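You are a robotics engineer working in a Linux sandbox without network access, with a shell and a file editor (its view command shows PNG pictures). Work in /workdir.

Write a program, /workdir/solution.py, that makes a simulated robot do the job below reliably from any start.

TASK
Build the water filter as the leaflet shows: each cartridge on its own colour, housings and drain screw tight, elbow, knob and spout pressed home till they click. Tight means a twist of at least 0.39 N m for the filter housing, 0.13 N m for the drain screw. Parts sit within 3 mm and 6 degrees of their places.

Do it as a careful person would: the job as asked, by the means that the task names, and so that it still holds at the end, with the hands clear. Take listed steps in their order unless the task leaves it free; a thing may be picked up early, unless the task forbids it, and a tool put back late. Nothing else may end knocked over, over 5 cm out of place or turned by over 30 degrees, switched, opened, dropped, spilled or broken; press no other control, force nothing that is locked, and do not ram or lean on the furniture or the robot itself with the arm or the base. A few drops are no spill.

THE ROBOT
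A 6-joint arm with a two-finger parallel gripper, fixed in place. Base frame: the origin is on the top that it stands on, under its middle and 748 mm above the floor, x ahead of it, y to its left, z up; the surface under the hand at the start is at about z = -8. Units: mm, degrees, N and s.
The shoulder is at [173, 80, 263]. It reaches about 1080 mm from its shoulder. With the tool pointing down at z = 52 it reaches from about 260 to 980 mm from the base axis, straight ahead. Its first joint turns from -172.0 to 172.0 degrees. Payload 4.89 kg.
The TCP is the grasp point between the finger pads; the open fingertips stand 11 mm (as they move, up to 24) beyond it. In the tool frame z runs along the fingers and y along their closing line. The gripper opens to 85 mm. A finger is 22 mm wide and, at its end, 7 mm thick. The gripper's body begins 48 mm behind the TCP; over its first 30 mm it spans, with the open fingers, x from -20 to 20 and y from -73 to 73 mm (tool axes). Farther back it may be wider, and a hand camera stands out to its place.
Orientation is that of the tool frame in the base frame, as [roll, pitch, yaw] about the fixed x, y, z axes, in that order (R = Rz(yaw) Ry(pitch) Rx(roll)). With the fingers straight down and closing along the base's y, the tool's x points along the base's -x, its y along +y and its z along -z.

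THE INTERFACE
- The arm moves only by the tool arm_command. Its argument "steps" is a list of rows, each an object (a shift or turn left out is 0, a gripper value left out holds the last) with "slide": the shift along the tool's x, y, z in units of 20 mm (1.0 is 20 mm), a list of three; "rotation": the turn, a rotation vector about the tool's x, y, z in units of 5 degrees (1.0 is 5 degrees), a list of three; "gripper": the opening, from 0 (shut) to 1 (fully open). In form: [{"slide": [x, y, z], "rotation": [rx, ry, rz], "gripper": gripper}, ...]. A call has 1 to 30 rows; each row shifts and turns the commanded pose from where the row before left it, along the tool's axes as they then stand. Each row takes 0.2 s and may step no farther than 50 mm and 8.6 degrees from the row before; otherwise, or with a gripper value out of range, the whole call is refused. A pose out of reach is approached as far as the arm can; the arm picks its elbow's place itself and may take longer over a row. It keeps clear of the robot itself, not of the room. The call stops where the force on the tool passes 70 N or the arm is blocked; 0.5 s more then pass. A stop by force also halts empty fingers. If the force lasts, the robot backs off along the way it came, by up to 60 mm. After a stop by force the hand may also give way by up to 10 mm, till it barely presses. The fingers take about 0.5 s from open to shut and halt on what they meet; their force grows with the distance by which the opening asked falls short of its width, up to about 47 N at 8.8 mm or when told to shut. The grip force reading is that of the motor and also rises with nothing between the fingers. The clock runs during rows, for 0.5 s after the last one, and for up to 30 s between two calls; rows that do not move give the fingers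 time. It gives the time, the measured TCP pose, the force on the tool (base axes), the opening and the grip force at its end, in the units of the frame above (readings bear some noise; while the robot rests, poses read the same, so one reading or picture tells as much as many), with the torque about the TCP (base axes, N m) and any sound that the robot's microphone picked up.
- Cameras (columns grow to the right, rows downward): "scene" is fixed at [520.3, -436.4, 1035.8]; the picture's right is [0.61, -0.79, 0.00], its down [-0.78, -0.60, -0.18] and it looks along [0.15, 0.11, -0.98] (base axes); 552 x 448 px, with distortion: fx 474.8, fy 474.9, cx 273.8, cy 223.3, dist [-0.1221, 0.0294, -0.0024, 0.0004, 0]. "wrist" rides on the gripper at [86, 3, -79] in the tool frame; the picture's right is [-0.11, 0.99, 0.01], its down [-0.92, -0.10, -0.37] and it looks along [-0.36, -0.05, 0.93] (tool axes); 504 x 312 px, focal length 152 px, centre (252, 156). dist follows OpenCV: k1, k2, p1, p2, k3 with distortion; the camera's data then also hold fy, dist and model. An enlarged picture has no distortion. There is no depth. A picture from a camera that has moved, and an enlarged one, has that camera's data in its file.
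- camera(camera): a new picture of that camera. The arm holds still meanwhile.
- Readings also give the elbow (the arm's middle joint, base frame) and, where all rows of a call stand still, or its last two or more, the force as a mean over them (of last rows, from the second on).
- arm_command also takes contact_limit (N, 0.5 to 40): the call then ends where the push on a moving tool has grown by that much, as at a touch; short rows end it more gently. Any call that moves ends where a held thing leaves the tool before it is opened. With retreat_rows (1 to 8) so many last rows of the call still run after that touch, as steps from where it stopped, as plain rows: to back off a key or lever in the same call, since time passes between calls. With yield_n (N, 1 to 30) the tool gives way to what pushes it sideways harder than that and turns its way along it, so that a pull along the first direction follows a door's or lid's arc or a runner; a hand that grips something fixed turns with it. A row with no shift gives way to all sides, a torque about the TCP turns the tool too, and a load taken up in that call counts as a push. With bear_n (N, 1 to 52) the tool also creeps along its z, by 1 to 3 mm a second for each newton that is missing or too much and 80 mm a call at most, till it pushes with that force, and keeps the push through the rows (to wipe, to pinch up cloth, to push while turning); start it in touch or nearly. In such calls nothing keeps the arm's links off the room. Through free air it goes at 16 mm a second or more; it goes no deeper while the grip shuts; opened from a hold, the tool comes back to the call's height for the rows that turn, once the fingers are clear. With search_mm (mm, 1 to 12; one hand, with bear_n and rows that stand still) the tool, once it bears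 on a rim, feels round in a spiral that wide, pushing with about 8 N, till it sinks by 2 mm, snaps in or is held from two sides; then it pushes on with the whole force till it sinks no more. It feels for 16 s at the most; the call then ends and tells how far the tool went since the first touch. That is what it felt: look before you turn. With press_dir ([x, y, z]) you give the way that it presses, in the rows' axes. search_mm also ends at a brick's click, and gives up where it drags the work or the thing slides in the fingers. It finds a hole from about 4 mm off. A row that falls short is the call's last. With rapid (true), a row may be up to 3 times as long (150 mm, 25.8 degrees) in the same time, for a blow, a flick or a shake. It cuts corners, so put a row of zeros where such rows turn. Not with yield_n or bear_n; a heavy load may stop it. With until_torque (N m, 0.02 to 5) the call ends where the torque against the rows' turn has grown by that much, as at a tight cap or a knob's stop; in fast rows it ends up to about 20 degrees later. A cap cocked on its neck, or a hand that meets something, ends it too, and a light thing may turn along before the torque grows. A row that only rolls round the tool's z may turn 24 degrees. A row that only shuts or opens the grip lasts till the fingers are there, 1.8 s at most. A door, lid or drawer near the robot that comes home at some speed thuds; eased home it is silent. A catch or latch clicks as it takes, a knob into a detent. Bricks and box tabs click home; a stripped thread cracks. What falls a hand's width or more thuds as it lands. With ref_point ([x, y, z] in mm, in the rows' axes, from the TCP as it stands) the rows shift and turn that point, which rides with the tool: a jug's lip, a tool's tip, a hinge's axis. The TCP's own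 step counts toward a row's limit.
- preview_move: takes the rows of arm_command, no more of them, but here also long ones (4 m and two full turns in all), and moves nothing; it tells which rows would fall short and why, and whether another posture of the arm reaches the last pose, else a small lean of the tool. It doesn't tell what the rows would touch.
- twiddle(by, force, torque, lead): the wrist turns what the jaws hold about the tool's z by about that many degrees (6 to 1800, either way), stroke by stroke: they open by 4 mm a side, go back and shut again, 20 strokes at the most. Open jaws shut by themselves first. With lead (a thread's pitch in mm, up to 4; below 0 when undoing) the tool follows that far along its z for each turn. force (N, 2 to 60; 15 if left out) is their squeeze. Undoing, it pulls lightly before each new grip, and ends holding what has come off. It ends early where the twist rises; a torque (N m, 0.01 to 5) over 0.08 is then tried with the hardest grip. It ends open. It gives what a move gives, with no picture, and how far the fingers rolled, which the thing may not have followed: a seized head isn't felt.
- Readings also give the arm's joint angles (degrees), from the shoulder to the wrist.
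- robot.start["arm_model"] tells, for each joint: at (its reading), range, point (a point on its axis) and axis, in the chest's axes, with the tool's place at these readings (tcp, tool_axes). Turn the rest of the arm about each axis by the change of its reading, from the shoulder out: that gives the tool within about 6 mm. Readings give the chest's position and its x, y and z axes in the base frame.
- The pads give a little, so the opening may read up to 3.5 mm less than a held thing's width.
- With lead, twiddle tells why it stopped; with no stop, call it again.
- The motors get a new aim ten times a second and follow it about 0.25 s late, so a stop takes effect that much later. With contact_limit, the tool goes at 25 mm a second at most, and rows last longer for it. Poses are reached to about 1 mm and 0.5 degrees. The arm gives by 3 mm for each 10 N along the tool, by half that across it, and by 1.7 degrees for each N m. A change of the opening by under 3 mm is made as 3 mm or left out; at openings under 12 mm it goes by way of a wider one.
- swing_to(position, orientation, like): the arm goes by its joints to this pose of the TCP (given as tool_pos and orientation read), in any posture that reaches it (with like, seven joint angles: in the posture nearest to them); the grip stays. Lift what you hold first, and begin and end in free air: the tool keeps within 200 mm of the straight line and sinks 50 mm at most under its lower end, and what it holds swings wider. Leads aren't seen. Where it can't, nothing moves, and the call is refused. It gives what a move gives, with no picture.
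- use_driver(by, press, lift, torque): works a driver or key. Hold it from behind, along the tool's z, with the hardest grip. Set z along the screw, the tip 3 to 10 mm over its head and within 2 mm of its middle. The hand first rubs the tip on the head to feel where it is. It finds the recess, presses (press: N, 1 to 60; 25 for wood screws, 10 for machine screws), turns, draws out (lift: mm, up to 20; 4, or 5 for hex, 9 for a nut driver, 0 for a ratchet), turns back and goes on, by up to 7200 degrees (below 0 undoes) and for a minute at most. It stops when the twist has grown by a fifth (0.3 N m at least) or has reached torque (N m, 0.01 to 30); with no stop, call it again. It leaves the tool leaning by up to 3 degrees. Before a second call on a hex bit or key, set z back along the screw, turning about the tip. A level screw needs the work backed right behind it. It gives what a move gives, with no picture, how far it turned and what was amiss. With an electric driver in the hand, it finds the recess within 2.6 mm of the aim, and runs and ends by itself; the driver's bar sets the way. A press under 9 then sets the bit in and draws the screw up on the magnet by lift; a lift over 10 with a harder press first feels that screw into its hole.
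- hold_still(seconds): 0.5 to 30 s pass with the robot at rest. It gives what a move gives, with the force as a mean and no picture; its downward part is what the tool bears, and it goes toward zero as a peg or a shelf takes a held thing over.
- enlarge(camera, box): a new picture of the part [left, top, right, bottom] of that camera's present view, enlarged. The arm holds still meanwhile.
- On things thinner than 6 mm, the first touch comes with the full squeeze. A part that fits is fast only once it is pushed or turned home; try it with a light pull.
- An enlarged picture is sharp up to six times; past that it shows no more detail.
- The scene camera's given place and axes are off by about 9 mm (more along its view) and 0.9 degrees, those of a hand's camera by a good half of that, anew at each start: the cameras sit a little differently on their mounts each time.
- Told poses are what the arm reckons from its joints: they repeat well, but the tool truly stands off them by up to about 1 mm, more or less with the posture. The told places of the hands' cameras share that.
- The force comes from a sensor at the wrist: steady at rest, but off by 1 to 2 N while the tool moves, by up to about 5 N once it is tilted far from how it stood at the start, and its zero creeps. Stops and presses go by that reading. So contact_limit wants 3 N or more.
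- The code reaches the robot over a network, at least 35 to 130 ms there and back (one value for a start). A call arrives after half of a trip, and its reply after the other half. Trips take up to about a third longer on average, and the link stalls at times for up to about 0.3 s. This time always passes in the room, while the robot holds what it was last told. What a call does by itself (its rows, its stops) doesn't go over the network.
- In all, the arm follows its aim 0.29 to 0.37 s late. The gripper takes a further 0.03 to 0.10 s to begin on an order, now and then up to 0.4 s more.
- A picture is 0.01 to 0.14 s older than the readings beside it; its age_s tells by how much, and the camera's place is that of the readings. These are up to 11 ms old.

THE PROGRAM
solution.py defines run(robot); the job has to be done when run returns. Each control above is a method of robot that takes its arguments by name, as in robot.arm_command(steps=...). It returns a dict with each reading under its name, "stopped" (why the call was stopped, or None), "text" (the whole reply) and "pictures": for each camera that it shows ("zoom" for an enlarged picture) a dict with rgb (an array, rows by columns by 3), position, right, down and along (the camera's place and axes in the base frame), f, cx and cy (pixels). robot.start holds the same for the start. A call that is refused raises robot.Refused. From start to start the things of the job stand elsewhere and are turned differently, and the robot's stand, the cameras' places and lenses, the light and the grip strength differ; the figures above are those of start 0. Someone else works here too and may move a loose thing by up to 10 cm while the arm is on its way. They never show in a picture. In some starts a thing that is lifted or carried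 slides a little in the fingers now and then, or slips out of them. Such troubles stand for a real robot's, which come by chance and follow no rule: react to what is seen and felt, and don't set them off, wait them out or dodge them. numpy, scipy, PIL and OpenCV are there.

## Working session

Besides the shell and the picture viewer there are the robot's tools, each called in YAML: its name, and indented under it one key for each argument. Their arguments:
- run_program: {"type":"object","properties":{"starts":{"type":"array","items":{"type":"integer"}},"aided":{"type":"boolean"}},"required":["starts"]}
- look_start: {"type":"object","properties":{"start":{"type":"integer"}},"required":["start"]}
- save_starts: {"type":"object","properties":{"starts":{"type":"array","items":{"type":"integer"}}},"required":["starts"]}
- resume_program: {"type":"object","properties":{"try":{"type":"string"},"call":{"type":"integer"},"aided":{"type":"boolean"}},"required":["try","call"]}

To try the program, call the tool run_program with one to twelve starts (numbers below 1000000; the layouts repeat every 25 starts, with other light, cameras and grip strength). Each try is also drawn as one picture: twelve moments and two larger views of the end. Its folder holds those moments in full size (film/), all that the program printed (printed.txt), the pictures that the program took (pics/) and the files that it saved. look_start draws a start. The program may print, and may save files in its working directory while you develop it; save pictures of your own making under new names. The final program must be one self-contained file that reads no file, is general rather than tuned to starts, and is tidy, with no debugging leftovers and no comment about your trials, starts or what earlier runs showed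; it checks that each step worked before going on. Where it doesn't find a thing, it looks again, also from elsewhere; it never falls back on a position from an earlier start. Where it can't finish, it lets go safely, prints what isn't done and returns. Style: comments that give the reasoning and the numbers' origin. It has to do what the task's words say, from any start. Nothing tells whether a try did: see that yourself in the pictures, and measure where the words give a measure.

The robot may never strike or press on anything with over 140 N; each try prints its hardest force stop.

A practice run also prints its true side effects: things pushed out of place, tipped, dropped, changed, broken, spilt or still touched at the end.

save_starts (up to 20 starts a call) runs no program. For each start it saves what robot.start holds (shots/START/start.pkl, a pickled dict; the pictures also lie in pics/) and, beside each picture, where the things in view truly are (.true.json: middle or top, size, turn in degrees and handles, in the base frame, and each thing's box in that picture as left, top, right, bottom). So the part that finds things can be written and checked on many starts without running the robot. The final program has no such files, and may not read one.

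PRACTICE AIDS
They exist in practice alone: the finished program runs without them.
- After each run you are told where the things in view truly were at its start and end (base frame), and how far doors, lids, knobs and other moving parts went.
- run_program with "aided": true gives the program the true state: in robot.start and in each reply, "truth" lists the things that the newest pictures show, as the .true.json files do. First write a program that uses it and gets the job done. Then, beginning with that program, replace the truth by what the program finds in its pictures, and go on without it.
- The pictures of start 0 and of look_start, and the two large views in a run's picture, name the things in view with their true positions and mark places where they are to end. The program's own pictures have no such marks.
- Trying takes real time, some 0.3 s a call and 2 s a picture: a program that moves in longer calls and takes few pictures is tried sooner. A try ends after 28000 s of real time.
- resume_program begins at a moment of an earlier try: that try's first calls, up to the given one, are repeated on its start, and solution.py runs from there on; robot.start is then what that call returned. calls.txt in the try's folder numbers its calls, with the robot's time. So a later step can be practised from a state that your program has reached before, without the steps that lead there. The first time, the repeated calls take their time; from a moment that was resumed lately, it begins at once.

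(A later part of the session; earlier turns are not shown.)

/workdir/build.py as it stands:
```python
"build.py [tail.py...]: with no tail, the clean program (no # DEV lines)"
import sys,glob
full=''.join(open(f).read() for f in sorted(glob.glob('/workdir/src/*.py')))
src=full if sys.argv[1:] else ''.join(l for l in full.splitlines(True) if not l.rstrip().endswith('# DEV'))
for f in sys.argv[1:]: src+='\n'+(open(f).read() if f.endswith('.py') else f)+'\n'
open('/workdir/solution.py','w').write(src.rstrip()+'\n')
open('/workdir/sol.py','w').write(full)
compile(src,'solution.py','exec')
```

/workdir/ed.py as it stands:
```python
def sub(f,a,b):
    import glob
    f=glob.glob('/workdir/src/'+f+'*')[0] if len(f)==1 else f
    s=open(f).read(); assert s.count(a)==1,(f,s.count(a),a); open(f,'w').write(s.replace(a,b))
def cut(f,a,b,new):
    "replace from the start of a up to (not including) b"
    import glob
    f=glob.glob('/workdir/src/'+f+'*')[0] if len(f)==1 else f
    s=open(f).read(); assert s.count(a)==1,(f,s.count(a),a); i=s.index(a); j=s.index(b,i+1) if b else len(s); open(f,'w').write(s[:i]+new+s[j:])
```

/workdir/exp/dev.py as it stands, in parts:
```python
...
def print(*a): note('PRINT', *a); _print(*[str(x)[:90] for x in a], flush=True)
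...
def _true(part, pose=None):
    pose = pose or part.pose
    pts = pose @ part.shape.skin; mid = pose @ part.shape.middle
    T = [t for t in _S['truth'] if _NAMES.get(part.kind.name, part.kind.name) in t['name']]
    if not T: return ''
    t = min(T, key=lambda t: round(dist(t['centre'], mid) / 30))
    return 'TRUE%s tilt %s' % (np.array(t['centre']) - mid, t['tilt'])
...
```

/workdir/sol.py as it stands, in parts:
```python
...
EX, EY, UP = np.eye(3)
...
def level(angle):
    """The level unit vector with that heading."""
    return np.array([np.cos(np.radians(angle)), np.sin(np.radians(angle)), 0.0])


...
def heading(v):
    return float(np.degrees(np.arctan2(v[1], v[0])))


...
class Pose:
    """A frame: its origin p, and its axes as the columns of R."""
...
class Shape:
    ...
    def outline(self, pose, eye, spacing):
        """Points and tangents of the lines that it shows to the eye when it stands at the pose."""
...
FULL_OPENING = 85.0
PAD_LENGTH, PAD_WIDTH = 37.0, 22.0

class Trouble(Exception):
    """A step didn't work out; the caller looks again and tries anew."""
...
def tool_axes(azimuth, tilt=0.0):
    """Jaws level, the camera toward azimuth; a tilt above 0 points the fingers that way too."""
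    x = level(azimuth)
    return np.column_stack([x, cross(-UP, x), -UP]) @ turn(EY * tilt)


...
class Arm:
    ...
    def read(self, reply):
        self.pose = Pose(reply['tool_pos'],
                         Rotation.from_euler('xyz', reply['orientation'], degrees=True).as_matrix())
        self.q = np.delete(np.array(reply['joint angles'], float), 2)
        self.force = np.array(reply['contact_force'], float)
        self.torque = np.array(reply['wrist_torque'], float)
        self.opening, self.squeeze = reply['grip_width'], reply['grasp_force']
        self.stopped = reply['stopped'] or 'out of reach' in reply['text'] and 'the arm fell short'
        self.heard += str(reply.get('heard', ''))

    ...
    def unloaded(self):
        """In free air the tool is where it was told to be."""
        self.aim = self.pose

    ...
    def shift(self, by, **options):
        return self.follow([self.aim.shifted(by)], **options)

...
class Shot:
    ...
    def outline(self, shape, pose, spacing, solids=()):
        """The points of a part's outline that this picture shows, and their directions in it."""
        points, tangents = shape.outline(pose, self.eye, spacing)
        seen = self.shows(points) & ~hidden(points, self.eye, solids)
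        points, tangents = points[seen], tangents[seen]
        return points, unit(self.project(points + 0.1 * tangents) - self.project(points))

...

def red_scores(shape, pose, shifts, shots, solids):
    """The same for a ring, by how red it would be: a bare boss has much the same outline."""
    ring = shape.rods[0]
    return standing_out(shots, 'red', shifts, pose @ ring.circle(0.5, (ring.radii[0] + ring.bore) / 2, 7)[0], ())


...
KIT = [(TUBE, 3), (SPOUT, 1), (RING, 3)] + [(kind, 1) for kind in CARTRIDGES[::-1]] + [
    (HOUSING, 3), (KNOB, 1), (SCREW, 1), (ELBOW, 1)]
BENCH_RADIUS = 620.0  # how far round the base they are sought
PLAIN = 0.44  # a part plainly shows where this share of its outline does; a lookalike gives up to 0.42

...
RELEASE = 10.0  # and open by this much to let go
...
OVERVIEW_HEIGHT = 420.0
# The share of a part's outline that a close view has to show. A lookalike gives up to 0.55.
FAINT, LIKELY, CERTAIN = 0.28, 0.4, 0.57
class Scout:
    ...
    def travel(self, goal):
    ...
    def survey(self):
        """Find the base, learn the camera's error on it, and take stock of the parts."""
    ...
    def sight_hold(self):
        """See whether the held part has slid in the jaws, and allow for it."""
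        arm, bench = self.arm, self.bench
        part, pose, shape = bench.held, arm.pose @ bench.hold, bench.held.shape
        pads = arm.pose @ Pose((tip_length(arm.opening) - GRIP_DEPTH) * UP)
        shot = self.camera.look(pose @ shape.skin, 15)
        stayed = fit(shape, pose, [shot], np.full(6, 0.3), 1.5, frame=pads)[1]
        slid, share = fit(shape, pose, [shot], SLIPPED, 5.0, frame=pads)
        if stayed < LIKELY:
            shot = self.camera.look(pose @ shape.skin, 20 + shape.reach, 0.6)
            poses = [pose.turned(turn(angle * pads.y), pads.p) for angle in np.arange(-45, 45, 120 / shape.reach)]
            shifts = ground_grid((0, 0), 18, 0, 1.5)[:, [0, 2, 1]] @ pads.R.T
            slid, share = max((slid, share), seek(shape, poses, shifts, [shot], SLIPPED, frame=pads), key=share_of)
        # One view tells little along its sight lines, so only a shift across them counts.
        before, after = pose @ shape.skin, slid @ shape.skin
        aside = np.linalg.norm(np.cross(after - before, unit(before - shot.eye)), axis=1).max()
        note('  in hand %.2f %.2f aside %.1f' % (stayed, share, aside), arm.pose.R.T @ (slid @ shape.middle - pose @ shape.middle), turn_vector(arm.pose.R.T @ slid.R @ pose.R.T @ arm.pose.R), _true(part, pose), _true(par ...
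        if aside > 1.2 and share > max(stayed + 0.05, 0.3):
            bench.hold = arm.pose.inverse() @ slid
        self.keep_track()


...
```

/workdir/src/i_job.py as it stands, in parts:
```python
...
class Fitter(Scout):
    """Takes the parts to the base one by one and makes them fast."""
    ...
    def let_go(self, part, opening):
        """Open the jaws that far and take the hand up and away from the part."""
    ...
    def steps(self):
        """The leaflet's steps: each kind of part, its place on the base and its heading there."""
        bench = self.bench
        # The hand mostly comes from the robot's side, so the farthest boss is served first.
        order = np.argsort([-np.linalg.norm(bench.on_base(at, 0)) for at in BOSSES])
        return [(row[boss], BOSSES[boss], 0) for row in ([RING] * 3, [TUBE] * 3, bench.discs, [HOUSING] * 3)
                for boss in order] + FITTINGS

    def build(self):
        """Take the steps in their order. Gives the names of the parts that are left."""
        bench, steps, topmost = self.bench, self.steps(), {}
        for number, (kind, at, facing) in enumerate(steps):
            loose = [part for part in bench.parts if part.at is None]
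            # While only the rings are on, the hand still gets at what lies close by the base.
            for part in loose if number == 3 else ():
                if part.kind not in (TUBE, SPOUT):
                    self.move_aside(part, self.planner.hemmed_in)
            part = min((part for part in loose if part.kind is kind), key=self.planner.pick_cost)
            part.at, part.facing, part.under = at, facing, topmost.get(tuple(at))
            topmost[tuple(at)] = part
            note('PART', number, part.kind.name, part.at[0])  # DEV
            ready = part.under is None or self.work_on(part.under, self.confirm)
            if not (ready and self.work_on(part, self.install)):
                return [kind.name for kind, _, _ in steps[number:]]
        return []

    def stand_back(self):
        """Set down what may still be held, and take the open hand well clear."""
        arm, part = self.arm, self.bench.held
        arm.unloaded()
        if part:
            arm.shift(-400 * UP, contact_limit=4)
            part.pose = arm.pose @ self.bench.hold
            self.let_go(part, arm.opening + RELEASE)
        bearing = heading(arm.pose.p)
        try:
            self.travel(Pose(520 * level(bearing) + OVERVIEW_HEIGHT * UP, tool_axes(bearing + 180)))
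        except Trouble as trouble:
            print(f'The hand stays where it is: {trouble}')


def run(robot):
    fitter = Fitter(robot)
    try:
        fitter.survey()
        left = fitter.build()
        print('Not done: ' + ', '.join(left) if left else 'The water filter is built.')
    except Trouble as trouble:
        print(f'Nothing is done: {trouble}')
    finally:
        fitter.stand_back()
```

```bash
cd /workdir && cat ed.py | head -30 && cat exp/dev.py && python3 - <<'E'
from ed import sub, cut
sub('b','PAD_LENGTH, PAD_WIDTH = 37.0, 22.0','PAD_WIDTH = 22.0')
sub('b',"        self.opening, self.squeeze = reply['grip_width'], reply['grasp_force']\n","        self.opening = reply['grip_width']\n        self.squeeze = reply['grasp_force']  # DEV\n")
sub('h',"part, pose, shape = bench.held, arm.pose @ bench.hold, bench.held.shape","pose, shape = arm.pose @ bench.hold, bench.held.shape")
sub('h',"_true(part, pose), _true(part, slid))  # DEV","_true(bench.held, pose), _true(bench.held, slid))  # DEV")
sub('d','''def red_scores(shape, pose, shifts, shots, solids):
    """The same for a ring, by how red it would be: a bare boss has much the same outline."""''','''def red_scores(shape, pose, shifts, shots, _solids):
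    """The same for a ring, by how red it would be all round: a bare boss has much the same outline."""''')
sub('f',"PLAIN = 0.44  # a part plainly shows where this share of its outline does; a lookalike gives up to 0.42","PLAIN = 0.44  # the share of a part's outline that an overview has to show; chance edges make up some 0.4")
sub('h',"# The share of a part's outline that a close view has to show. A lookalike gives up to 0.55.","# The share of a part's outline that a close view has to show: of one that is half hidden or mirrors\n# the table, of one that is where it was, and of one that is sought, as lookalikes match a good half.")
E
```

```text
def sub(f,a,b):
    import glob
    f=glob.glob('/workdir/src/'+f+'*')[0] if len(f)==1 else f
    s=open(f).read(); assert s.count(a)==1,(f,s.count(a),a); open(f,'w').write(s.replace(a,b))
def cut(f,a,b,new):
    "replace from the start of a up to (not including) b"
    import glob
    f=glob.glob('/workdir/src/'+f+'*')[0] if len(f)==1 else f
    s=open(f).read(); assert s.count(a)==1,(f,s.count(a),a); i=s.index(a); j=s.index(b,i+1) if b else len(s); open(f,'w').write(s[:i]+new+s[j:])
import time as _time, traceback as _tb, pickle as _pk, sys as _sys
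np.set_printoptions(precision=1, suppress=True, linewidth=200)
_S = dict(t=0.0, truth=[], calls=0)
_N = open('notes.txt', 'w'); _print = print
def note(*a): _print('%.0f #%d' % (_S['t'], _S['calls']), *a, file=_N, flush=True)
def print(*a): note('PRINT', *a); _print(*[str(x)[:90] for x in a], flush=True)
class _Robot:
    def __init__(s, r): s.r, s.start, s.Refused = r, r.start, r.Refused
    def __getattr__(s, name):
        def call(**k):
            r = getattr(s.r, name)(**k); _S['calls'] += 1
            _S['t'] = r.get('time', _S['t'])
            if r.get('truth'): _S['truth'] = r['truth'] + _S['truth'][:30]
            if r.get('heard'): note('    HEARD', r['heard'])
            if r.get('stopped') and not any(w in k for w in ('contact_limit', 'until_torque')): note('    STOP', r['stopped'][:150])
            return r
        return call
_NAMES = {'white cartridge': 'sediment', 'black cartridge': 'carbon', 'orange cartridge': 'resin', 'knob': 'flow knob', 'base': 'filter base'}
def _true(part, pose=None):
    pose = pose or part.pose
    pts = pose @ part.shape.skin; mid = pose @ part.shape.middle
    T = [t for t in _S['truth'] if _NAMES.get(part.kind.name, part.kind.name) in t['name']]
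    if not T: return ''
    t = min(T, key=lambda t: round(dist(t['centre'], mid) / 30))
    return 'TRUE%s tilt %s' % (np.array(t['centre']) - mid, t['tilt'])
def _final(f, robot):
    "judge the end state from the truth (aided only)"
    T = robot.camera(camera='scene').get('truth') or []
    T += robot.camera(camera='wrist').get('truth') or []
    B = [t for t in T if t['name'] == 'filter base']
    for t in T if B else ():
        off = turn(-UP * B[0]['yaw']) @ (np.array(t['centre']) - B[0]['centre']) / f.bench.scale + 21 * UP
        if np.hypot(*off[:2]) < 140: note('FINAL', t['name'], off, 'turn %.0f' % wrap(t['yaw'] - B[0]['yaw']), 'tilt', t.get('tilt'))
_run = run
def run(robot):
    log = []; old = Camera.tiles
    def tiles(s, low, high, zoom):
        _S['truth'] = []; first = _S['calls'] + 1
        sh = old(s, low, high, zoom); sh.number = len(log)
        log.append((sh.image.shape[0] // 312, sh.image.shape[1] // 504, s.arm.pose.p, s.arm.pose.R, s.arm.opening)); return sh
    Camera.tiles = tiles
    me = []; init = Fitter.__init__
    def _init(s, r): init(s, r); me.append(s)
    Fitter.__init__ = _init
    states = []
    def spy(name):
        f = getattr(Fitter, name)
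        def g(s, *a, **k):
            b = s.bench; P = lambda p: p and (p.p, p.R); B = lambda x: x and (x.pose.p, x.pose.R, x.half)
            conv = lambda v: ('part', b.parts.index(v)) if v in b.parts else ('pose', P(v)) if isinstance(v, Pose) else ('shots', [x.number for x in v]) if isinstance(v, list) and v and isinstance(v[0], Shot) else ('v', v if type(v) in (int, float, tuple, str) else None)
            states.append(dict(name=name, call=_S['calls'], shot=len(log), args=[conv(v) for v in a], base=P(b.base), scale=b.scale, table=b.table, white=b.white, walls=[B(x) for x in b.walls], centre=b.centre, rack=B(b.rack), ridge=B(b.ridge[0] if b.ridge else None), boards=[B(x) for x in b.boards],
                               parts=[(p.kind.name, P(p.pose), p.at, p.facing, p.seated, p.fast) for p in b.parts], tool=P(s.arm.pose), held=b.held and b.parts.index(b.held), hold=P(b.hold), q=s.arm.q, opening=s.arm.opening))
            return f(s, *a, **k)
        setattr(Fitter, name, g)
    for name in ('transfer', 'match', 'sight_hold', 'sight_base', 'install', 'find', 'screw_down', 'press_home'): spy(name)
    try: _run(_Robot(robot)); _final(me[0], robot)
    except Exception: _tb.print_exc(file=_sys.stdout); raise
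    finally:
        s = me[0]; note('END cpu %.0f' % _time.process_time())
        _pk.dump(dict(log=log, states=states, lens=(s.camera.lens.p, s.camera.lens.R), cal=(s.bench.base.p, s.bench.base.R, s.bench.scale, s.camera.correction)), open('log.pkl', 'wb'))
```

```bash
cd /workdir && python3 - <<'E'
from ed import sub, cut
sub('i','''        """Take the steps in their order. Gives the names of the parts that are left."""''','''        """Take the steps in their order, giving the kind of each part when it is home."""''')
sub('i','''                return [kind.name for kind, _, _ in steps[number:]]
        return []
''','''                raise Trouble(f"the {kind.name} can't be fitted")
            yield kind
''')
cut('i','    def stand_back(self):',None,'''    def stand_back(self):
        """Set down what may still be held, and take the open hand well clear."""
        arm, part = self.arm, self.bench.held
        arm.unloaded()
        try:
            if part:
                arm.shift(-400 * UP, contact_limit=4)
                part.pose = arm.pose @ self.bench.hold
                self.let_go(part, arm.opening + RELEASE)
            bearing = heading(arm.pose.p)
            self.travel(Pose(520 * level(bearing) + OVERVIEW_HEIGHT * UP, tool_axes(bearing + 180)))
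        except Trouble as trouble:
            print(f'The hand stays where it is: {trouble}')


def run(robot):
    fitter = Fitter(robot)
    left = [kind for kind, count in KIT for _ in range(count)]
    try:
        fitter.survey()
        for kind in fitter.build():
            left.remove(kind)
    except Exception as error:
        # Whatever has ended the work, the hand still has to let go and clear out.
        print(f'The work ends here: {error!r}')
    fitter.stand_back()
    print('Not fitted: ' + ', '.join(kind.name for kind in left) if left else 'The water filter is built.')
''')
E
sed -n '/def work_on/,/return False/p' src/i_job.py
```

```text
    def work_on(self, part, step):
        """Repeat the step, which tells when there is no more to do, and get over any trouble. False if it fails."""
        trouble, troubles = None, []
        for _ in range(14):
            try:
                if trouble or not part.pose:
                    self.recover(part, trouble)
                    trouble = None
                if step(part):
                    return True
                self.locate(part)
            except Trouble as new:
                print(f'{part.kind.name}: {new}')
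                trouble = new
                troubles.append(str(new))
                if troubles.count(str(new)) == 5:
                    break
        return False
```

```bash
cd /workdir && export OMP_NUM_THREADS=1 OPENBLAS_NUM_THREADS=1; python3 build.py && python3 exp/lint.py; python3 build.py exp/dev.py && rm -rf tmp/src_033 && cp -r src tmp/src_033; df -h /workdir | tail -1; du -sh runs
```

```text
unused in red_scores {'_solids'}
unused def run
never read {'_'} undefined set()
attrs never read set()
long [] trailing [] 2479
/dev/vda        252G  5.6G   76G   7% /
4.2G	runs
```

run_program:
  starts: [264,265,266,267,270,271,274,275,276,277]
  aided: true

```text
start 264: the program ran to its end; ended at 803 s after 651 calls; force stops 0; side effects: none; picture: runs/033_start264/film.png
truly, at the start (base frame, mm): filter base middle [668.0, -235.0, 18.0], turned -36.0 degrees; seal ring middle [535.0, -318.0, 8.0], turned 139.0 degrees; core tube middle [857.0, -510.0, 53.0], turned -8.0 degrees; sediment cartridge middle [715.0, -97.0, 41.0], turned 113.0 degrees; seal ring middle [608.0, -364.0, 8.0], turned -54.0 degrees; core tube middle [919.0, -470.0, 53.0], turned -150.0 degrees; carbon cartridge middle [484.0, -386.0, 41.0], turned -39.0 degrees; seal ring middle [667.0, -414.0, 8.0], turned -43.0 degrees; core tube middle [980.0, -430.0, 53.0], turned 137.0 degrees; resin cartridge middle [473.0, -156.0, 41.0], turned 29.0 degrees; filter housing middle [331.0, -204.0, 22.0], turned -143.0 degrees; filter housing middle [396.0, -82.0, 23.0], turned 93.0 degrees; filter housing middle [531.0, 39.0, 23.0], turned 55.0 degrees; inlet elbow middle [872.0, -223.0, 1.0], turned -59.0 degrees; drain screw middle [618.0, -457.0, 6.0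], turned 151.0 degrees; flow knob middle [715.0, -527.0, 7.0], turned 149.0 degrees
truly, at the end (base frame, mm): filter base middle [668.0, -236.0, 18.0], turned -36.0 degrees; seal ring middle [612.0, -162.0, 27.0], turned 152.0 degrees; sediment cartridge middle [611.0, -162.0, 85.0], turned 115.0 degrees; carbon cartridge middle [684.0, -215.0, 85.0], turned -11.0 degrees; core tube middle [612.0, -162.0, 80.0], turned 137.0 degrees; resin cartridge middle [756.0, -267.0, 85.0], turned 42.0 degrees; filter housing middle [331.0, -203.0, 23.0], turned -137.0 degrees; filter housing middle [684.0, -214.0, 94.0], turned -138.0 degrees; filter housing middle [756.0, -267.0, 94.0], turned -10.0 degrees; inlet elbow middle [872.0, -223.0, 1.0], turned -59.0 degrees; drain screw middle [618.0, -457.0, 6.0], turned 151.0 degrees; flow knob middle [715.0, -527.0, 7.0], turned 149.0 degrees; filter spout middle [1047.0, -361.0, 73.0], turned 78.0 degrees
housing: the arm fell short
housing: the arm fell short
housing: the arm fell short
housing: the arm fell short
housing: the arm fell short
The work ends here: Trouble("the housing can't be fitted")
Not fitted: spout, housing, knob, drain screw, elbow

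start 265: the program ran to its end; ended at 1223 s after 1151 calls; force stops 0; side effects: none; picture: runs/033_start265/film.png
truly, at the start (base frame, mm): filter base middle [635.0, -273.0, 16.0], turned -46.0 degrees; seal ring middle [444.0, -308.0, 6.0], turned 165.0 degrees; core tube middle [710.0, -586.0, 51.0], turned 65.0 degrees; sediment cartridge middle [345.0, -295.0, 39.0], turned 86.0 degrees; seal ring middle [515.0, -376.0, 6.0], turned 134.0 degrees; core tube middle [766.0, -539.0, 51.0], turned 145.0 degrees; carbon cartridge middle [431.0, 78.0, 39.0], turned -84.0 degrees; seal ring middle [582.0, -435.0, 6.0], turned 168.0 degrees; core tube middle [822.0, -493.0, 51.0], turned 105.0 degrees; resin cartridge middle [390.0, -69.0, 39.0], turned 38.0 degrees; filter housing middle [470.0, -123.0, 21.0], turned 179.0 degrees; filter housing middle [293.0, -213.0, 21.0], turned -102.0 degrees; filter housing middle [499.0, -10.0, 21.0], turned 153.0 degrees; inlet elbow middle [606.0, -66.0, 0.0], turned -109.0 degrees; drain screw middle [821.0, -612.0, 2.0], turned 43.0 degrees; flow knob middle [516.0, -512.0, 7.0], turned -69.0 degrees
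truly, at the end (base frame, mm): filter base middle [634.0, -275.0, 16.0], turned -45.0 degrees; seal ring middle [653.0, -256.0, 25.0], turned -178.0 degrees; sediment cartridge middle [590.0, -193.0, 83.0], turned 119.0 degrees; seal ring middle [714.0, -318.0, 25.0], turned 136.0 degrees; carbon cartridge middle [653.0, -256.0, 83.0], turned -112.0 degrees; resin cartridge middle [715.0, -318.0, 83.0], turned 39.0 degrees; filter housing middle [653.0, -256.0, 92.0], turned -106.0 degrees; filter housing middle [591.0, -193.0, 92.0], turned -105.0 degrees; filter housing middle [715.0, -319.0, 92.0], turned -1.0 degrees; inlet elbow middle [513.0, -219.0, 43.0], turned -44.0 degrees; drain screw middle [569.0, -276.0, 37.0], turned 164.0 degrees; flow knob middle [631.0, -339.0, 39.0], turned 45.0 degrees; filter spout middle [665.0, -407.0, 98.0], turned -45.0 degrees; seal rest middle [516.0, -371.0, -3.0], turned -41.0 degrees
The water filter is built.

start 266: the program ran to its end; ended at 1345 s after 1000 calls; force stops 0; side effects: none; picture: runs/033_start266/film.png
truly, at the start (base frame, mm): filter base middle [746.0, -240.0, 25.0], turned -47.0 degrees; seal ring middle [556.0, -257.0, 16.0], turned -44.0 degrees; core tube middle [760.0, -579.0, 60.0], turned 31.0 degrees; sediment cartridge middle [384.0, -74.0, 48.0], turned -133.0 degrees; seal ring middle [614.0, -335.0, 16.0], turned -45.0 degrees; core tube middle [816.0, -531.0, 60.0], turned -123.0 degrees; carbon cartridge middle [397.0, -200.0, 48.0], turned 127.0 degrees; seal ring middle [663.0, -420.0, 16.0], turned -42.0 degrees; core tube middle [872.0, -483.0, 60.0], turned -58.0 degrees; resin cartridge middle [470.0, 12.0, 48.0], turned 64.0 degrees;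 filter housing middle [485.0, -449.0, 29.0], turned 69.0 degrees; filter housing middle [511.0, -110.0, 30.0], turned 19.0 degrees; filter housing middle [615.0, 40.0, 30.0], turned 42.0 degrees; inlet elbow middle [871.0, -563.0, 8.0], turned 59.0 degrees; drain screw middle [778.0, -622.0, 13.0], turned -180.0 degrees; flow knob middle [543.0, -501.0, 15.0], turned -179.0 degrees
truly, at the end (base frame, mm): filter base middle [746.0, -241.0, 25.0], turned -48.0 degrees; seal ring middle [705.0, -156.0, 34.0], turned -15.0 degrees; sediment cartridge middle [706.0, -156.0, 92.0], turned -130.0 degrees; seal ring middle [825.0, -288.0, 34.0], turned -16.0 degrees; carbon cartridge middle [765.0, -223.0, 92.0], turned 142.0 degrees; seal ring middle [765.0, -222.0, 34.0], turned -12.0 degrees; resin cartridge middle [825.0, -288.0, 92.0], turned 45.0 degrees; filter housing middle [826.0, -288.0, 102.0], turned 95.0 degrees; filter housing middle [766.0, -222.0, 102.0], turned 94.0 degrees; filter housing middle [706.0, -156.0, 102.0], turned 95.0 degrees; inlet elbow middle [626.0, -179.0, 52.0], turned -50.0 degrees; drain screw middle [681.0, -239.0, 46.0], turned 151.0 degrees; flow knob middle [741.0, -305.0, 48.0], turned -47.0 degrees; filter spout middle [772.0, -376.0, 108.0], turned -48.0 degrees
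The water filter is built.

start 267: the program ran to its end; ended at 1509 s after 1281 calls; force stops 0; side effects: none; picture: runs/033_start267/film.png
truly, at the start (base frame, mm): filter base middle [597.0, -259.0, 16.0], turned 134.0 degrees; seal ring middle [468.0, -312.0, 9.0], turned -49.0 degrees; core tube middle [626.0, -621.0, 47.0], turned 146.0 degrees; sediment cartridge middle [535.0, -45.0, 37.0], turned 117.0 degrees; seal ring middle [490.0, -397.0, 9.0], turned 115.0 degrees; core tube middle [680.0, -586.0, 47.0], turned 54.0 degrees; carbon cartridge middle [611.0, -85.0, 37.0], turned -8.0 degrees; seal ring middle [524.0, -480.0, 9.0], turned -68.0 degrees; core tube middle [735.0, -551.0, 47.0], turned -13.0 degrees; resin cartridge middle [418.0, -77.0, 37.0], turned 48.0 degrees; filter housing middle [386.0, -191.0, 51.0], turned 122.0 degrees; filter housing middle [264.0, -342.0, 20.0], turned 87.0 degrees; filter housing middle [466.0, 67.0, 20.0], turned -67.0 degrees; inlet elbow middle [797.0, -269.0, 1.0], turned 88.0 degrees; drain screw middle [761.0, -637.0, 6.0], turned -76.0 degrees; flow knob middle [789.0, -597.0, 8.0], turned 122.0 degrees
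truly, at the end (base frame, mm): filter base middle [598.0, -259.0, 16.0], turned 134.0 degrees; seal ring middle [525.0, -220.0, 24.0], turned 0.0 degrees; sediment cartridge middle [634.0, -333.0, 76.0], turned 80.0 degrees; carbon cartridge middle [580.0, -276.0, 76.0], turned -31.0 degrees; seal ring middle [580.0, -276.0, 24.0], turned -43.0 degrees; resin cartridge middle [526.0, -219.0, 76.0], turned 45.0 degrees; filter housing middle [635.0, -333.0, 84.0], turned -117.0 degrees; filter housing middle [580.0, -276.0, 84.0], turned 157.0 degrees; filter housing middle [526.0, -219.0, 84.0], turned -111.0 degrees; inlet elbow middle [705.0, -311.0, 40.0], turned 134.0 degrees; drain screw middle [655.0, -259.0, 35.0], turned 52.0 degrees; flow knob middle [600.0, -202.0, 37.0], turned 44.0 degrees; filter spout middle [571.0, -141.0, 89.0], turned 133.0 degrees
drain screw: the jaws missed it
knob: it has slipped out of the jaws
The water filter is built.

start 270: the program ran to its end; ended at 1279 s after 847 calls; force stops 0; side effects: none; picture: runs/033_start270/film.png
truly, at the start (base frame, mm): filter base middle [689.0, -111.0, 21.0], turned -46.0 degrees; seal ring middle [467.0, -180.0, 14.0], turned 142.0 degrees; core tube middle [797.0, -455.0, 53.0], turned -177.0 degrees; sediment cartridge middle [605.0, -458.0, 41.0], turned 173.0 degrees; seal ring middle [549.0, -222.0, 14.0], turned 161.0 degrees; core tube middle [851.0, -416.0, 53.0], turned -98.0 degrees; carbon cartridge middle [517.0, -350.0, 41.0], turned -77.0 degrees; seal ring middle [618.0, -262.0, 14.0], turned -21.0 degrees; core tube middle [904.0, -376.0, 53.0], turned 25.0 degrees; resin cartridge middle [379.0, -303.0, 41.0], turned -115.0 degrees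; filter housing middle [525.0, 184.0, 25.0], turned 53.0 degrees; filter housing middle [415.0, -13.0, 25.0], turned -130.0 degrees; filter housing middle [315.0, -118.0, 25.0], turned -47.0 degrees; inlet elbow middle [897.0, -162.0, 5.0], turned -160.0 degrees; drain screw middle [760.0, -314.0, 10.0], turned 57.0 degrees; flow knob middle [991.0, -379.0, 12.0], turned -151.0 degrees
truly, at the end (base frame, mm): filter base middle [690.0, -111.0, 21.0], turned -46.0 degrees; sediment cartridge middle [651.0, -36.0, 82.0], turned -151.0 degrees; seal ring middle [708.0, -93.0, 29.0], turned -174.0 degrees; carbon cartridge middle [708.0, -93.0, 82.0], turned -45.0 degrees; seal ring middle [764.0, -151.0, 29.0], turned -7.0 degrees; resin cartridge middle [764.0, -151.0, 82.0], turned -81.0 degrees; filter housing middle [764.0, -152.0, 90.0], turned 40.0 degrees; filter housing middle [651.0, -35.0, 90.0], turned -67.0 degrees; filter housing middle [708.0, -93.0, 90.0], turned -50.0 degrees; inlet elbow middle [580.0, -58.0, 45.0], turned -46.0 degrees; drain screw middle [631.0, -111.0, 40.0], turned -122.0 degrees; flow knob middle [687.0, -170.0, 42.0], turned -48.0 degrees; filter spout middle [717.0, -232.0, 96.0], turned -46.0 degrees; seal rest middle [545.0, -224.0, 4.0], turned -28.0 degrees
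The water filter is built.

start 271: the program ran to its end; ended at 1439 s after 1011 calls; force stops 0; side effects: none; picture: runs/033_start271/film.png
truly, at the start (base frame, mm): filter base middle [683.0, -261.0, 14.0], turned -53.0 degrees; seal ring middle [427.0, -295.0, 6.0], turned -41.0 degrees; core tube middle [760.0, -546.0, 47.0], turned -99.0 degrees; sediment cartridge middle [783.0, -218.0, 36.0], turned -42.0 degrees; seal ring middle [488.0, -366.0, 6.0], turned 135.0 degrees; core tube middle [811.0, -501.0, 47.0], turned 109.0 degrees; carbon cartridge middle [518.0, -129.0, 36.0], turned 178.0 degrees; seal ring middle [546.0, -439.0, 6.0], turned 128.0 degrees; core tube middle [862.0, -456.0, 47.0], turned 67.0 degrees; resin cartridge middle [580.0, -79.0, 36.0], turned 91.0 degrees; filter housing middle [394.0, -78.0, 19.0], turned 159.0 degrees; filter housing middle [598.0, 116.0, 19.0], turned -13.0 degrees; filter housing middle [285.0, -225.0, 18.0], turned 50.0 degrees; inlet elbow middle [778.0, -612.0, -1.0], turned -80.0 degrees; drain screw middle [667.0, -528.0, 4.0], turned 167.0 degrees; flow knob middle [618.0, -570.0, 5.0], turned 42.0 degrees
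truly, at the end (base frame, mm): filter base middle [683.0, -261.0, 14.0], turned -53.0 degrees; seal ring middle [654.0, -179.0, 23.0], turned 10.0 degrees; sediment cartridge middle [654.0, -180.0, 77.0], turned -40.0 degrees; seal ring middle [703.0, -245.0, 23.0], turned 150.0 degrees; carbon cartridge middle [703.0, -245.0, 77.0], turned 176.0 degrees; seal ring middle [753.0, -311.0, 23.0], turned 143.0 degrees; resin cartridge middle [752.0, -312.0, 77.0], turned 82.0 degrees; filter housing middle [704.0, -245.0, 85.0], turned 19.0 degrees; filter housing middle [753.0, -312.0, 85.0], turned -28.0 degrees; filter housing middle [654.0, -179.0, 85.0], turned 19.0 degrees; inlet elbow middle [579.0, -193.0, 40.0], turned -54.0 degrees; drain screw middle [623.0, -253.0, 34.0], turned 73.0 degrees; flow knob middle [673.0, -320.0, 36.0], turned 127.0 degrees; filter spout middle [695.0, -388.0, 91.0], turned -53.0 degrees; seal rest middle [488.0, -369.0, -3.0], turned -51.0 degrees
seal ring: it has slipped out of the jaws
seal ring: the jaws missed it
housing: it is not where it was
The water filter is built.

start 274: the program ran to its end; ended at 1350 s after 926 calls; force stops 0; side effects: none; picture: runs/033_start274/film.png
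truly, at the start (base frame, mm): filter base middle [672.0, -302.0, 22.0], turned -54.0 degrees; seal ring middle [490.0, -330.0, 14.0], turned 128.0 degrees; core tube middle [797.0, -616.0, 57.0], turned -144.0 degrees; sediment cartridge middle [671.0, -89.0, 45.0], turned -123.0 degrees; seal ring middle [557.0, -390.0, 14.0], turned -36.0 degrees; core tube middle [844.0, -561.0, 57.0], turned 154.0 degrees; carbon cartridge middle [604.0, 5.0, 45.0], turned -33.0 degrees; seal ring middle [619.0, -458.0, 14.0], turned 141.0 degrees; core tube middle [890.0, -506.0, 57.0], turned -92.0 degrees; resin cartridge middle [422.0, 39.0, 45.0], turned -104.0 degrees; filter housing middle [308.0, -299.0, 27.0], turned -171.0 degrees; filter housing middle [414.0, -158.0, 27.0], turned -30.0 degrees; filter housing middle [568.0, -137.0, 27.0], turned 24.0 degrees; inlet elbow middle [557.0, -505.0, 6.0], turned -55.0 degrees; drain screw middle [525.0, -448.0, 11.0], turned 41.0 degrees; flow knob middle [672.0, -598.0, 13.0], turned 61.0 degrees
truly, at the end (base frame, mm): filter base middle [677.0, -280.0, 22.0], turned -84.0 degrees; seal ring middle [694.0, -191.0, 31.0], turned 116.0 degrees; sediment cartridge middle [694.0, -190.0, 88.0], turned -157.0 degrees; seal ring middle [712.0, -365.0, 31.0], turned -46.0 degrees; carbon cartridge middle [703.0, -277.0, 88.0], turned -72.0 degrees; seal ring middle [703.0, -278.0, 31.0], turned 128.0 degrees; resin cartridge middle [711.0, -364.0, 88.0], turned -159.0 degrees; filter housing middle [703.0, -278.0, 98.0], turned 119.0 degrees; filter housing middle [712.0, -365.0, 98.0], turned -152.0 degrees; filter housing middle [694.0, -191.0, 98.0], turned 152.0 degrees; inlet elbow middle [618.0, -163.0, 49.0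], turned -83.0 degrees; drain screw middle [626.0, -242.0, 43.0], turned -11.0 degrees; flow knob middle [635.0, -329.0, 45.0], turned 141.0 degrees; filter spout middle [619.0, -403.0, 103.0], turned -84.0 degrees; seal rest middle [558.0, -396.0, 5.0], turned -44.0 degrees
drain screw: the jaws missed it
The water filter is built.

start 275: the program ran to its end; ended at 1258 s after 800 calls; force stops 0; side effects: none; picture: runs/033_start275/film.png
truly, at the start (base frame, mm): filter base middle [732.0, -354.0, 17.0], turned -43.0 degrees; seal ring middle [530.0, -347.0, 7.0], turned 141.0 degrees; core tube middle [856.0, -679.0, 52.0], turned -34.0 degrees; sediment cartridge middle [529.0, -32.0, 40.0], turned -97.0 degrees; seal ring middle [577.0, -432.0, 7.0], turned 115.0 degrees; core tube middle [900.0, -621.0, 52.0], turned 95.0 degrees; carbon cartridge middle [466.0, -232.0, 40.0], turned 50.0 degrees; seal ring middle [634.0, -506.0, 7.0], turned 124.0 degrees; core tube middle [945.0, -563.0, 52.0], turned -8.0 degrees; resin cartridge middle [671.0, -160.0, 40.0], turned -80.0 degrees; filter housing middle [594.0, -202.0, 22.0], turned -141.0 degrees; filter housing middle [360.0, -251.0, 21.0], turned -91.0 degrees; filter housing middle [807.0, -218.0, 22.0], turned 110.0 degrees; inlet elbow middle [672.0, -593.0, 2.0], turned 66.0 degrees; drain screw middle [491.0, -467.0, 5.0], turned -41.0 degrees; flow knob middle [593.0, -673.0, 7.0], turned 101.0 degrees
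truly, at the end (base frame, mm): filter base middle [731.0, -354.0, 17.0], turned -43.0 degrees; seal ring middle [750.0, -334.0, 26.0], turned 157.0 degrees; sediment cartridge middle [684.0, -274.0, 84.0], turned -101.0 degrees; seal ring middle [814.0, -395.0, 26.0], turned 131.0 degrees; carbon cartridge middle [750.0, -335.0, 84.0], turned 62.0 degrees; seal ring middle [684.0, -274.0, 26.0], turned 154.0 degrees; resin cartridge middle [815.0, -395.0, 84.0], turned -74.0 degrees; filter housing middle [684.0, -274.0, 93.0], turned -104.0 degrees; filter housing middle [750.0, -335.0, 93.0], turned -88.0 degrees; filter housing middle [815.0, -395.0, 93.0], turned -13.0 degrees; inlet elbow middle [607.0, -304.0, 44.0], turned -43.0 degrees; drain screw middle [666.0, -359.0, 38.0], turned 33.0 degrees; flow knob middle [731.0, -419.0, 40.0], turned -133.0 degrees; filter spout middle [768.0, -486.0, 99.0], turned -43.0 degrees; pinion gear middle [356.0, -140.0, 1.0], turned -96.0 degrees
spout: no free way there
The water filter is built.

start 276: the program ran to its end; ended at 1270 s after 896 calls; force stops 0; side effects: none; picture: runs/033_start276/film.png
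truly, at the start (base frame, mm): filter base middle [727.0, -233.0, 25.0], turned -44.0 degrees; seal ring middle [534.0, -253.0, 15.0], turned 120.0 degrees; core tube middle [827.0, -532.0, 61.0], turned -65.0 degrees; sediment cartridge middle [451.0, 22.0, 49.0], turned 61.0 degrees; seal ring middle [598.0, -321.0, 15.0], turned 107.0 degrees; core tube middle [877.0, -476.0, 61.0], turned -152.0 degrees; carbon cartridge middle [542.0, 60.0, 49.0], turned -47.0 degrees; seal ring middle [665.0, -386.0, 15.0], turned -46.0 degrees; core tube middle [927.0, -420.0, 61.0], turned 54.0 degrees; resin cartridge middle [616.0, 18.0, 49.0], turned 133.0 degrees; filter housing middle [352.0, -96.0, 30.0], turned -23.0 degrees; filter housing middle [400.0, -209.0, 30.0], turned -136.0 degrees; filter housing middle [505.0, -107.0, 30.0], turned 121.0 degrees; inlet elbow middle [722.0, -548.0, 8.0], turned 26.0 degrees; drain screw middle [590.0, -468.0, 13.0], turned 108.0 degrees; flow knob middle [521.0, -503.0, 15.0], turned -67.0 degrees
truly, at the end (base frame, mm): filter base middle [729.0, -233.0, 25.0], turned -46.0 degrees; seal ring middle [685.0, -148.0, 34.0], turned 135.0 degrees; sediment cartridge middle [686.0, -148.0, 94.0], turned 58.0 degrees; seal ring middle [813.0, -279.0, 34.0], turned 125.0 degrees; carbon cartridge middle [749.0, -214.0, 94.0], turned -70.0 degrees; seal ring middle [749.0, -213.0, 34.0], turned -35.0 degrees; resin cartridge middle [813.0, -279.0, 94.0], turned 117.0 degrees; filter housing middle [749.0, -213.0, 103.0], turned -96.0 degrees; filter housing middle [685.0, -148.0, 103.0], turned -111.0 degrees; filter housing middle [813.0, -278.0, 103.0], turned -7.0 degrees; inlet elbow middle [605.0, -175.0, 53.0],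 turned -45.0 degrees; drain screw middle [663.0, -234.0, 47.0], turned 108.0 degrees; flow knob middle [726.0, -299.0, 49.0], turned 44.0 degrees; filter spout middle [761.0, -370.0, 109.0], turned -45.0 degrees; seal rest middle [595.0, -318.0, 6.0], turned -44.0 degrees
elbow: the jaws missed it
The water filter is built.

start 277: the program ran to its end; ended at 1509 s after 929 calls; force stops 0; side effects: none; picture: runs/033_start277/film.png
truly, at the start (base frame, mm): filter base middle [689.0, -344.0, 18.0], turned -36.0 degrees; seal ring middle [552.0, -420.0, 9.0], turned -39.0 degrees; core tube middle [801.0, -714.0, 53.0], turned 78.0 degrees; sediment cartridge middle [532.0, -253.0, 41.0], turned -103.0 degrees; seal ring middle [629.0, -469.0, 9.0], turned 134.0 degrees; core tube middle [847.0, -656.0, 53.0], turned -171.0 degrees; carbon cartridge middle [519.0, -117.0, 41.0], turned 155.0 degrees; seal ring middle [708.0, -532.0, 9.0], turned 122.0 degrees; core tube middle [893.0, -598.0, 53.0], turned -96.0 degrees; filter housing middle [411.0, -157.0, 23.0], turned -81.0 degrees; filter housing middle [659.0, -138.0, 23.0], turned 127.0 degrees; filter housing middle [602.0, -5.0, 23.0], turned 18.0 degrees; inlet elbow middle [594.0, -566.0, 1.0], turned -87.0 degrees; drain screw middle [872.0, -339.0, 6.0], turned 165.0 degrees; flow knob middle [832.0, -447.0, 7.0], turned 51.0 degrees; filter spout middle [934.0, -510.0, 73.0], turned 97.0 degrees
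truly, at the end (base frame, mm): filter base middle [687.0, -343.0, 18.0], turned -37.0 degrees; seal ring middle [704.0, -321.0, 27.0], turned -24.0 degrees; sediment cartridge middle [631.0, -267.0, 86.0], turned -84.0 degrees; seal ring middle [774.0, -375.0, 27.0], turned -136.0 degrees; carbon cartridge middle [703.0, -321.0, 86.0], turned 163.0 degrees; resin cartridge middle [774.0, -375.0, 86.0], turned -64.0 degrees; filter housing middle [703.0, -321.0, 95.0], turned 122.0 degrees; filter housing middle [631.0, -267.0, 95.0], turned 107.0 degrees; filter housing middle [775.0, -375.0, 95.0], turned -165.0 degrees; inlet elbow middle [557.0, -305.0, 46.0], turned -36.0 degrees; drain screw middle [622.0, -354.0, 39.0], turned -108.0 degrees; flow knob middle [694.0, -408.0, 41.0], turned -82.0 degrees; filter spout middle [739.0, -472.0, 101.0], turned -36.0 degrees
seal ring: it has slipped out of the jaws
seal ring: it has slipped out of the jaws
knob: it is not where it was
The water filter is built.
```

```bash
cd /workdir && cat exp/show.sh; tail -40 runs/033_start264/notes.txt | cut -c1-220; echo; grep -n "base\|PART" runs/033_start274/notes.txt | cut -c1-160
```

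```text
#!/bin/bash
# show.sh RUN PARTNUMBER : the notes of one part, short
awk -v p="PART $2 " 'index($0,p){f=1} f{print} f&&/RESULT/{exit} f&&/PART/&&!index($0,p){exit}' runs/$1/notes.txt | grep -v "${3:-sits\|guide\|base 0\|proud\|weight\|rival\|tried\|propped}" | sed 's/  */ /g; s/\(0\.[0-9][0-9]\)[0-9]\{6,\}/\1/; s/stopped in row.*//' | cut -c1-135
751 #595   sits [ 0.3 -0.2  0.8] lean 0.1 yaw 0.0
751 #595   proud 0.8
751 #595 PART 11 housing -76.0
751 #596   match white cartridge 1 0.92 [ 0.5 -0.8  1.3] 1.0 TRUE[-1.8  0.9 -2.5] tilt 0
751 #596   sits [ 0.9 -0.4  1.3] lean 1.0 yaw 0.0
751 #596   sits [ 0.9 -0.4  1.3] lean 1.0 yaw 0.0
751 #596   proud 1.3
751 #620   plan az 32 tilt 60 -> az 150 tilt -30 cost 9 14 [ 612.3 -162.1   39.8]
765 #624   match housing 1 0.59 [-1.5 -0.5 -0.1] 0.3 TRUE[ 0.8  0.2 -1.6] tilt 90
774 #628   gripped 38.4 38.9 [-0.6 -1.8  4.8] 37.6
774 #630   match housing 1 0.66 [-0.8 -0.7  0.7] 0.8 TRUE[ 1.7  0.9 -1.3] tilt 90
775 #631   weight 1.9 0.12
777 #632 PRINT housing: the arm fell short
780 #639 PRINT housing: the arm fell short
782 #641 PRINT housing: the arm fell short
785 #643 PRINT housing: the arm fell short
787 #645 PRINT housing: the arm fell short
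787 #645 PRINT The work ends here: Trouble("the housing can't be fitted")
803 #649 PRINT Not fitted: spout, housing, knob, drain screw, elbow
803 #649 FINAL filter base [ 0.  0. 21.] turn 0 tilt 0
803 #649 FINAL seal ring [-75.7  23.   28.7] turn -172 tilt 0
803 #649 FINAL core tube [76.2 22.7 73.9] turn 48 tilt 0
803 #649 FINAL sediment cartridge [-76.4  22.5  78.1] turn 151 tilt 0
803 #649 FINAL seal ring [75.7 23.4 28.7] turn -18 tilt 0
803 #649 FINAL core tube [ 0.5 22.5 73.9] turn -115 tilt 0
803 #649 FINAL carbon cartridge [ 0.5 22.5 78.1] turn 25 tilt 0
803 #649 FINAL seal ring [ 0.  23.2 28.7] turn 7 tilt 0
803 #649 FINAL core tube [-75.7  23.   73.9] turn 173 tilt 0
803 #649 FINAL resin cartridge [76.2 22.7 78.1] turn 78 tilt 0
803 #649 FINAL filter housing [ 0.  23.2 85.8] turn -102 tilt 0
803 #649 FINAL filter housing [76.2 22.7 85.8] turn 26 tilt 0
803 #649 FINAL filter base [ 0.  0. 21.] turn 0 tilt 0
803 #649 FINAL seal ring [-75.7  23.   28.7] turn -172 tilt 0
803 #649 FINAL sediment cartridge [-76.4  22.5  78.1] turn 151 tilt 0
803 #649 FINAL carbon cartridge [ 0.5 22.5 78.1] turn 25 tilt 0
803 #649 FINAL core tube [-75.7  23.   73.9] turn 173 tilt 0
803 #649 FINAL resin cartridge [76.2 22.7 78.1] turn 78 tilt 0
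803 #649 FINAL filter housing [ 0.  23.2 85.8] turn -102 tilt 0
803 #649 FINAL filter housing [76.2 22.7 85.8] turn 26 tilt 0
803 #649 END cpu 184

18:72 #66 PART 0 seal ring 76.0
25:99 #77   base 0.77 [-0.1  0.3  0. ] 0.09 [ 671.3 -301.7   -1.7]
35:108 #85 PART 1 seal ring 0.0
42:130 #96   base 0.74 [ 0.2 -0.7  0. ] 0.01 [ 671.4 -302.2   -1.7]
48:139 #106   base 0.80 [-0.1  0.4  0. ] 0.04 [ 671.4 -301.8   -1.7]
53:143 #110 PART 2 seal ring -76.0
60:165 #121   base 0.72 [ 0.1 -0.7  0. ] 0.01 [ 671.5 -302.5   -1.7]
69:174 #129 PART 3 core tube 76.0
71:174 #132   base 0.81 [ 0.4 -0.   0. ] 0.01 [ 671.6 -302.2   -1.7]
82:200 #147   base 0.82 [-0.1  0.1  0. ] 0.01 [ 671.5 -302.1   -1.7]
90:210 #155 PART 4 core tube 0.0
93:210 #157   base 0.79 [-0.  -0.1 -0. ] 0.02 [ 671.2 -302.1   -1.7]
104:234 #173   base 0.77 [-0.2 -0.3  0. ] 0.02 [ 671.  -302.3   -1.7]
112:244 #181 PART 5 core tube -76.0
124:264 #194   base 0.75 [-0.2 -0.   0. ] 0.03 [ 670.8 -302.3   -1.7]
133:276 #235 PART 6 orange cartridge 76.0
144:304 #306   base 0.78 [ 0.4  0.6 -0. ] 0.18 [ 670.9 -301.9   -1.7]
153:322 #318 PART 7 black cartridge 0.0
164:340 #331   base 0.76 [ 0.2 -0.1  0. ] 0.07 [ 670.9 -302.    -1.7]
172:356 #341 PART 8 white cartridge -76.0
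183:373 #353   base 0.68 [-0.1  0.  -0. ] 0.04 [ 670.8 -301.9   -1.7]
191:388 #394 PART 9 housing 76.0
202:412 #411   base 0.68 [ 0.4 -0.5 -0. ] 0.08 [ 671.  -302.6   -1.7]
211:434 #424   base 0.61 [-0.2 -0.3 -0. ] 0.24 [ 670.6 -302.7   -1.7]
226:505 #451 PART 10 housing 0.0
228:505 #454   base 0.24 [7.7 7.3 0. ] 6.63 [ 678.2 -295.4   -1.7]
229:512 #459   base sought 0.64 [18.1 17.7 -0. ] 15.77 [ 688.6 -285.    -1.7]
239:556 #510   base 0.67 [-0.3 -0.4  0. ] 0.06 [ 688.3 -285.4   -1.7]
248:581 #524   base 0.55 [ 1.3 -1.3 -0. ] 0.23 [ 689.2 -286.5   -1.7]
258:649 #545 PART 11 housing -76.0
260:649 #548   base 0.58 [1.  1.6 0. ] 3.08 [ 690.2 -285.    -1.7]
270:678 #565   base 0.64 [-1.  -0.2  0. ] 0.12 [ 689.2 -285.2   -1.7]
279:701 #578   base 0.55 [ 1.6  0.7 -0. ] 0.54 [ 690.7 -284.1   -1.7]
295:776 #605 PART 12 drain screw -38.0
310:844 #645   base 0.56 [-14.3   2.   -0. ] 9.40 [ 676.4 -282.1   -1.7]
313:846 #650   base 0.53 [-0.3 -0.1 -0. ] 0.09 [ 676.4 -282.2   -1.7]
323:864 #662   base 0.57 [ 0.3 -0.   0. ] 0.14 [ 677.  -282.3   -1.7]
342:1137 #791 PART 13 elbow -100.0
349:1163 #805   base 0.46 [-0.5  0.8 -0. ] 0.54 [ 676.5 -281.5   -1.7]
355:1174 #815   base 0.48 [-0.5 -0.5 -0. ] 0.10 [ 676.6 -281.9   -1.7]
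364:1201 #831   base 0.60 [ 0. -0.  0.] 0.16 [ 676.6 -281.9   -1.7]
372:1215 #841   base 0.61 [-0.3  0.1  0. ] 0.12 [ 676.9 -282.1   -1.7]
382:1233 #853 PART 14 knob 38.0
389:1256 #864   base 0.56 [-0.4  0.8  0. ] 0.16 [ 676.5 -281.3   -1.7]
397:1267 #874   base 0.54 [-0.2  0.1 -0. ] 0.01 [ 676.4 -281.3   -1.7]
405:1283 #884 PART 15 spout 100.0
412:1310 #898   base 0.41 [-0.   0.2  0. ] 0.11 [ 676.4 -281.1   -1.7]
420:1328 #910   base 0.56 [ 0.4  0.1 -0. ] 0.00 [ 676.6 -281.    -1.7]
431:1350 #924 FINAL filter base [ 0.  0. 21.] turn 0 tilt 0
447:1350 #924 FINAL filter base [ 0.  0. 21.] turn 0 tilt 0
```

```bash
cd /workdir && tail -40 runs/033_start264/calls.txt | cut -c1-400
```

```text
612 752.9 s preview_move
613 753.0 s preview_move
614 753.1 s preview_move
615 753.1 s preview_move
616 753.2 s preview_move
617 753.6 s preview_move
618 753.7 s preview_move
619 753.7 s preview_move
620 753.8 s preview_move
621 760.5 s arm_command
622 764.6 s arm_command
623 764.7 s enlarge
624 764.8 s enlarge
625 766.1 s arm_command
626 770.4 s arm_command
627 771.7 s arm_command
628 773.6 s arm_command
629 773.7 s enlarge
630 773.7 s enlarge
631 775.3 s arm_command
632 776.9 s arm_command
633 778.0 s arm_command
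634 778.4 s preview_move
635 778.5 s preview_move
636 778.6 s preview_move
637 778.7 s preview_move
638 778.7 s preview_move
639 779.7 s arm_command
640 780.8 s arm_command
641 782.2 s arm_command
642 783.4 s arm_command
643 784.8 s arm_command
644 785.9 s arm_command
645 787.3 s arm_command
646 793.2 s arm_command
647 794.5 s arm_command
648 797.4 s arm_command
649 802.7 s arm_command
650 802.8 s camera
651 802.8 s camera
```

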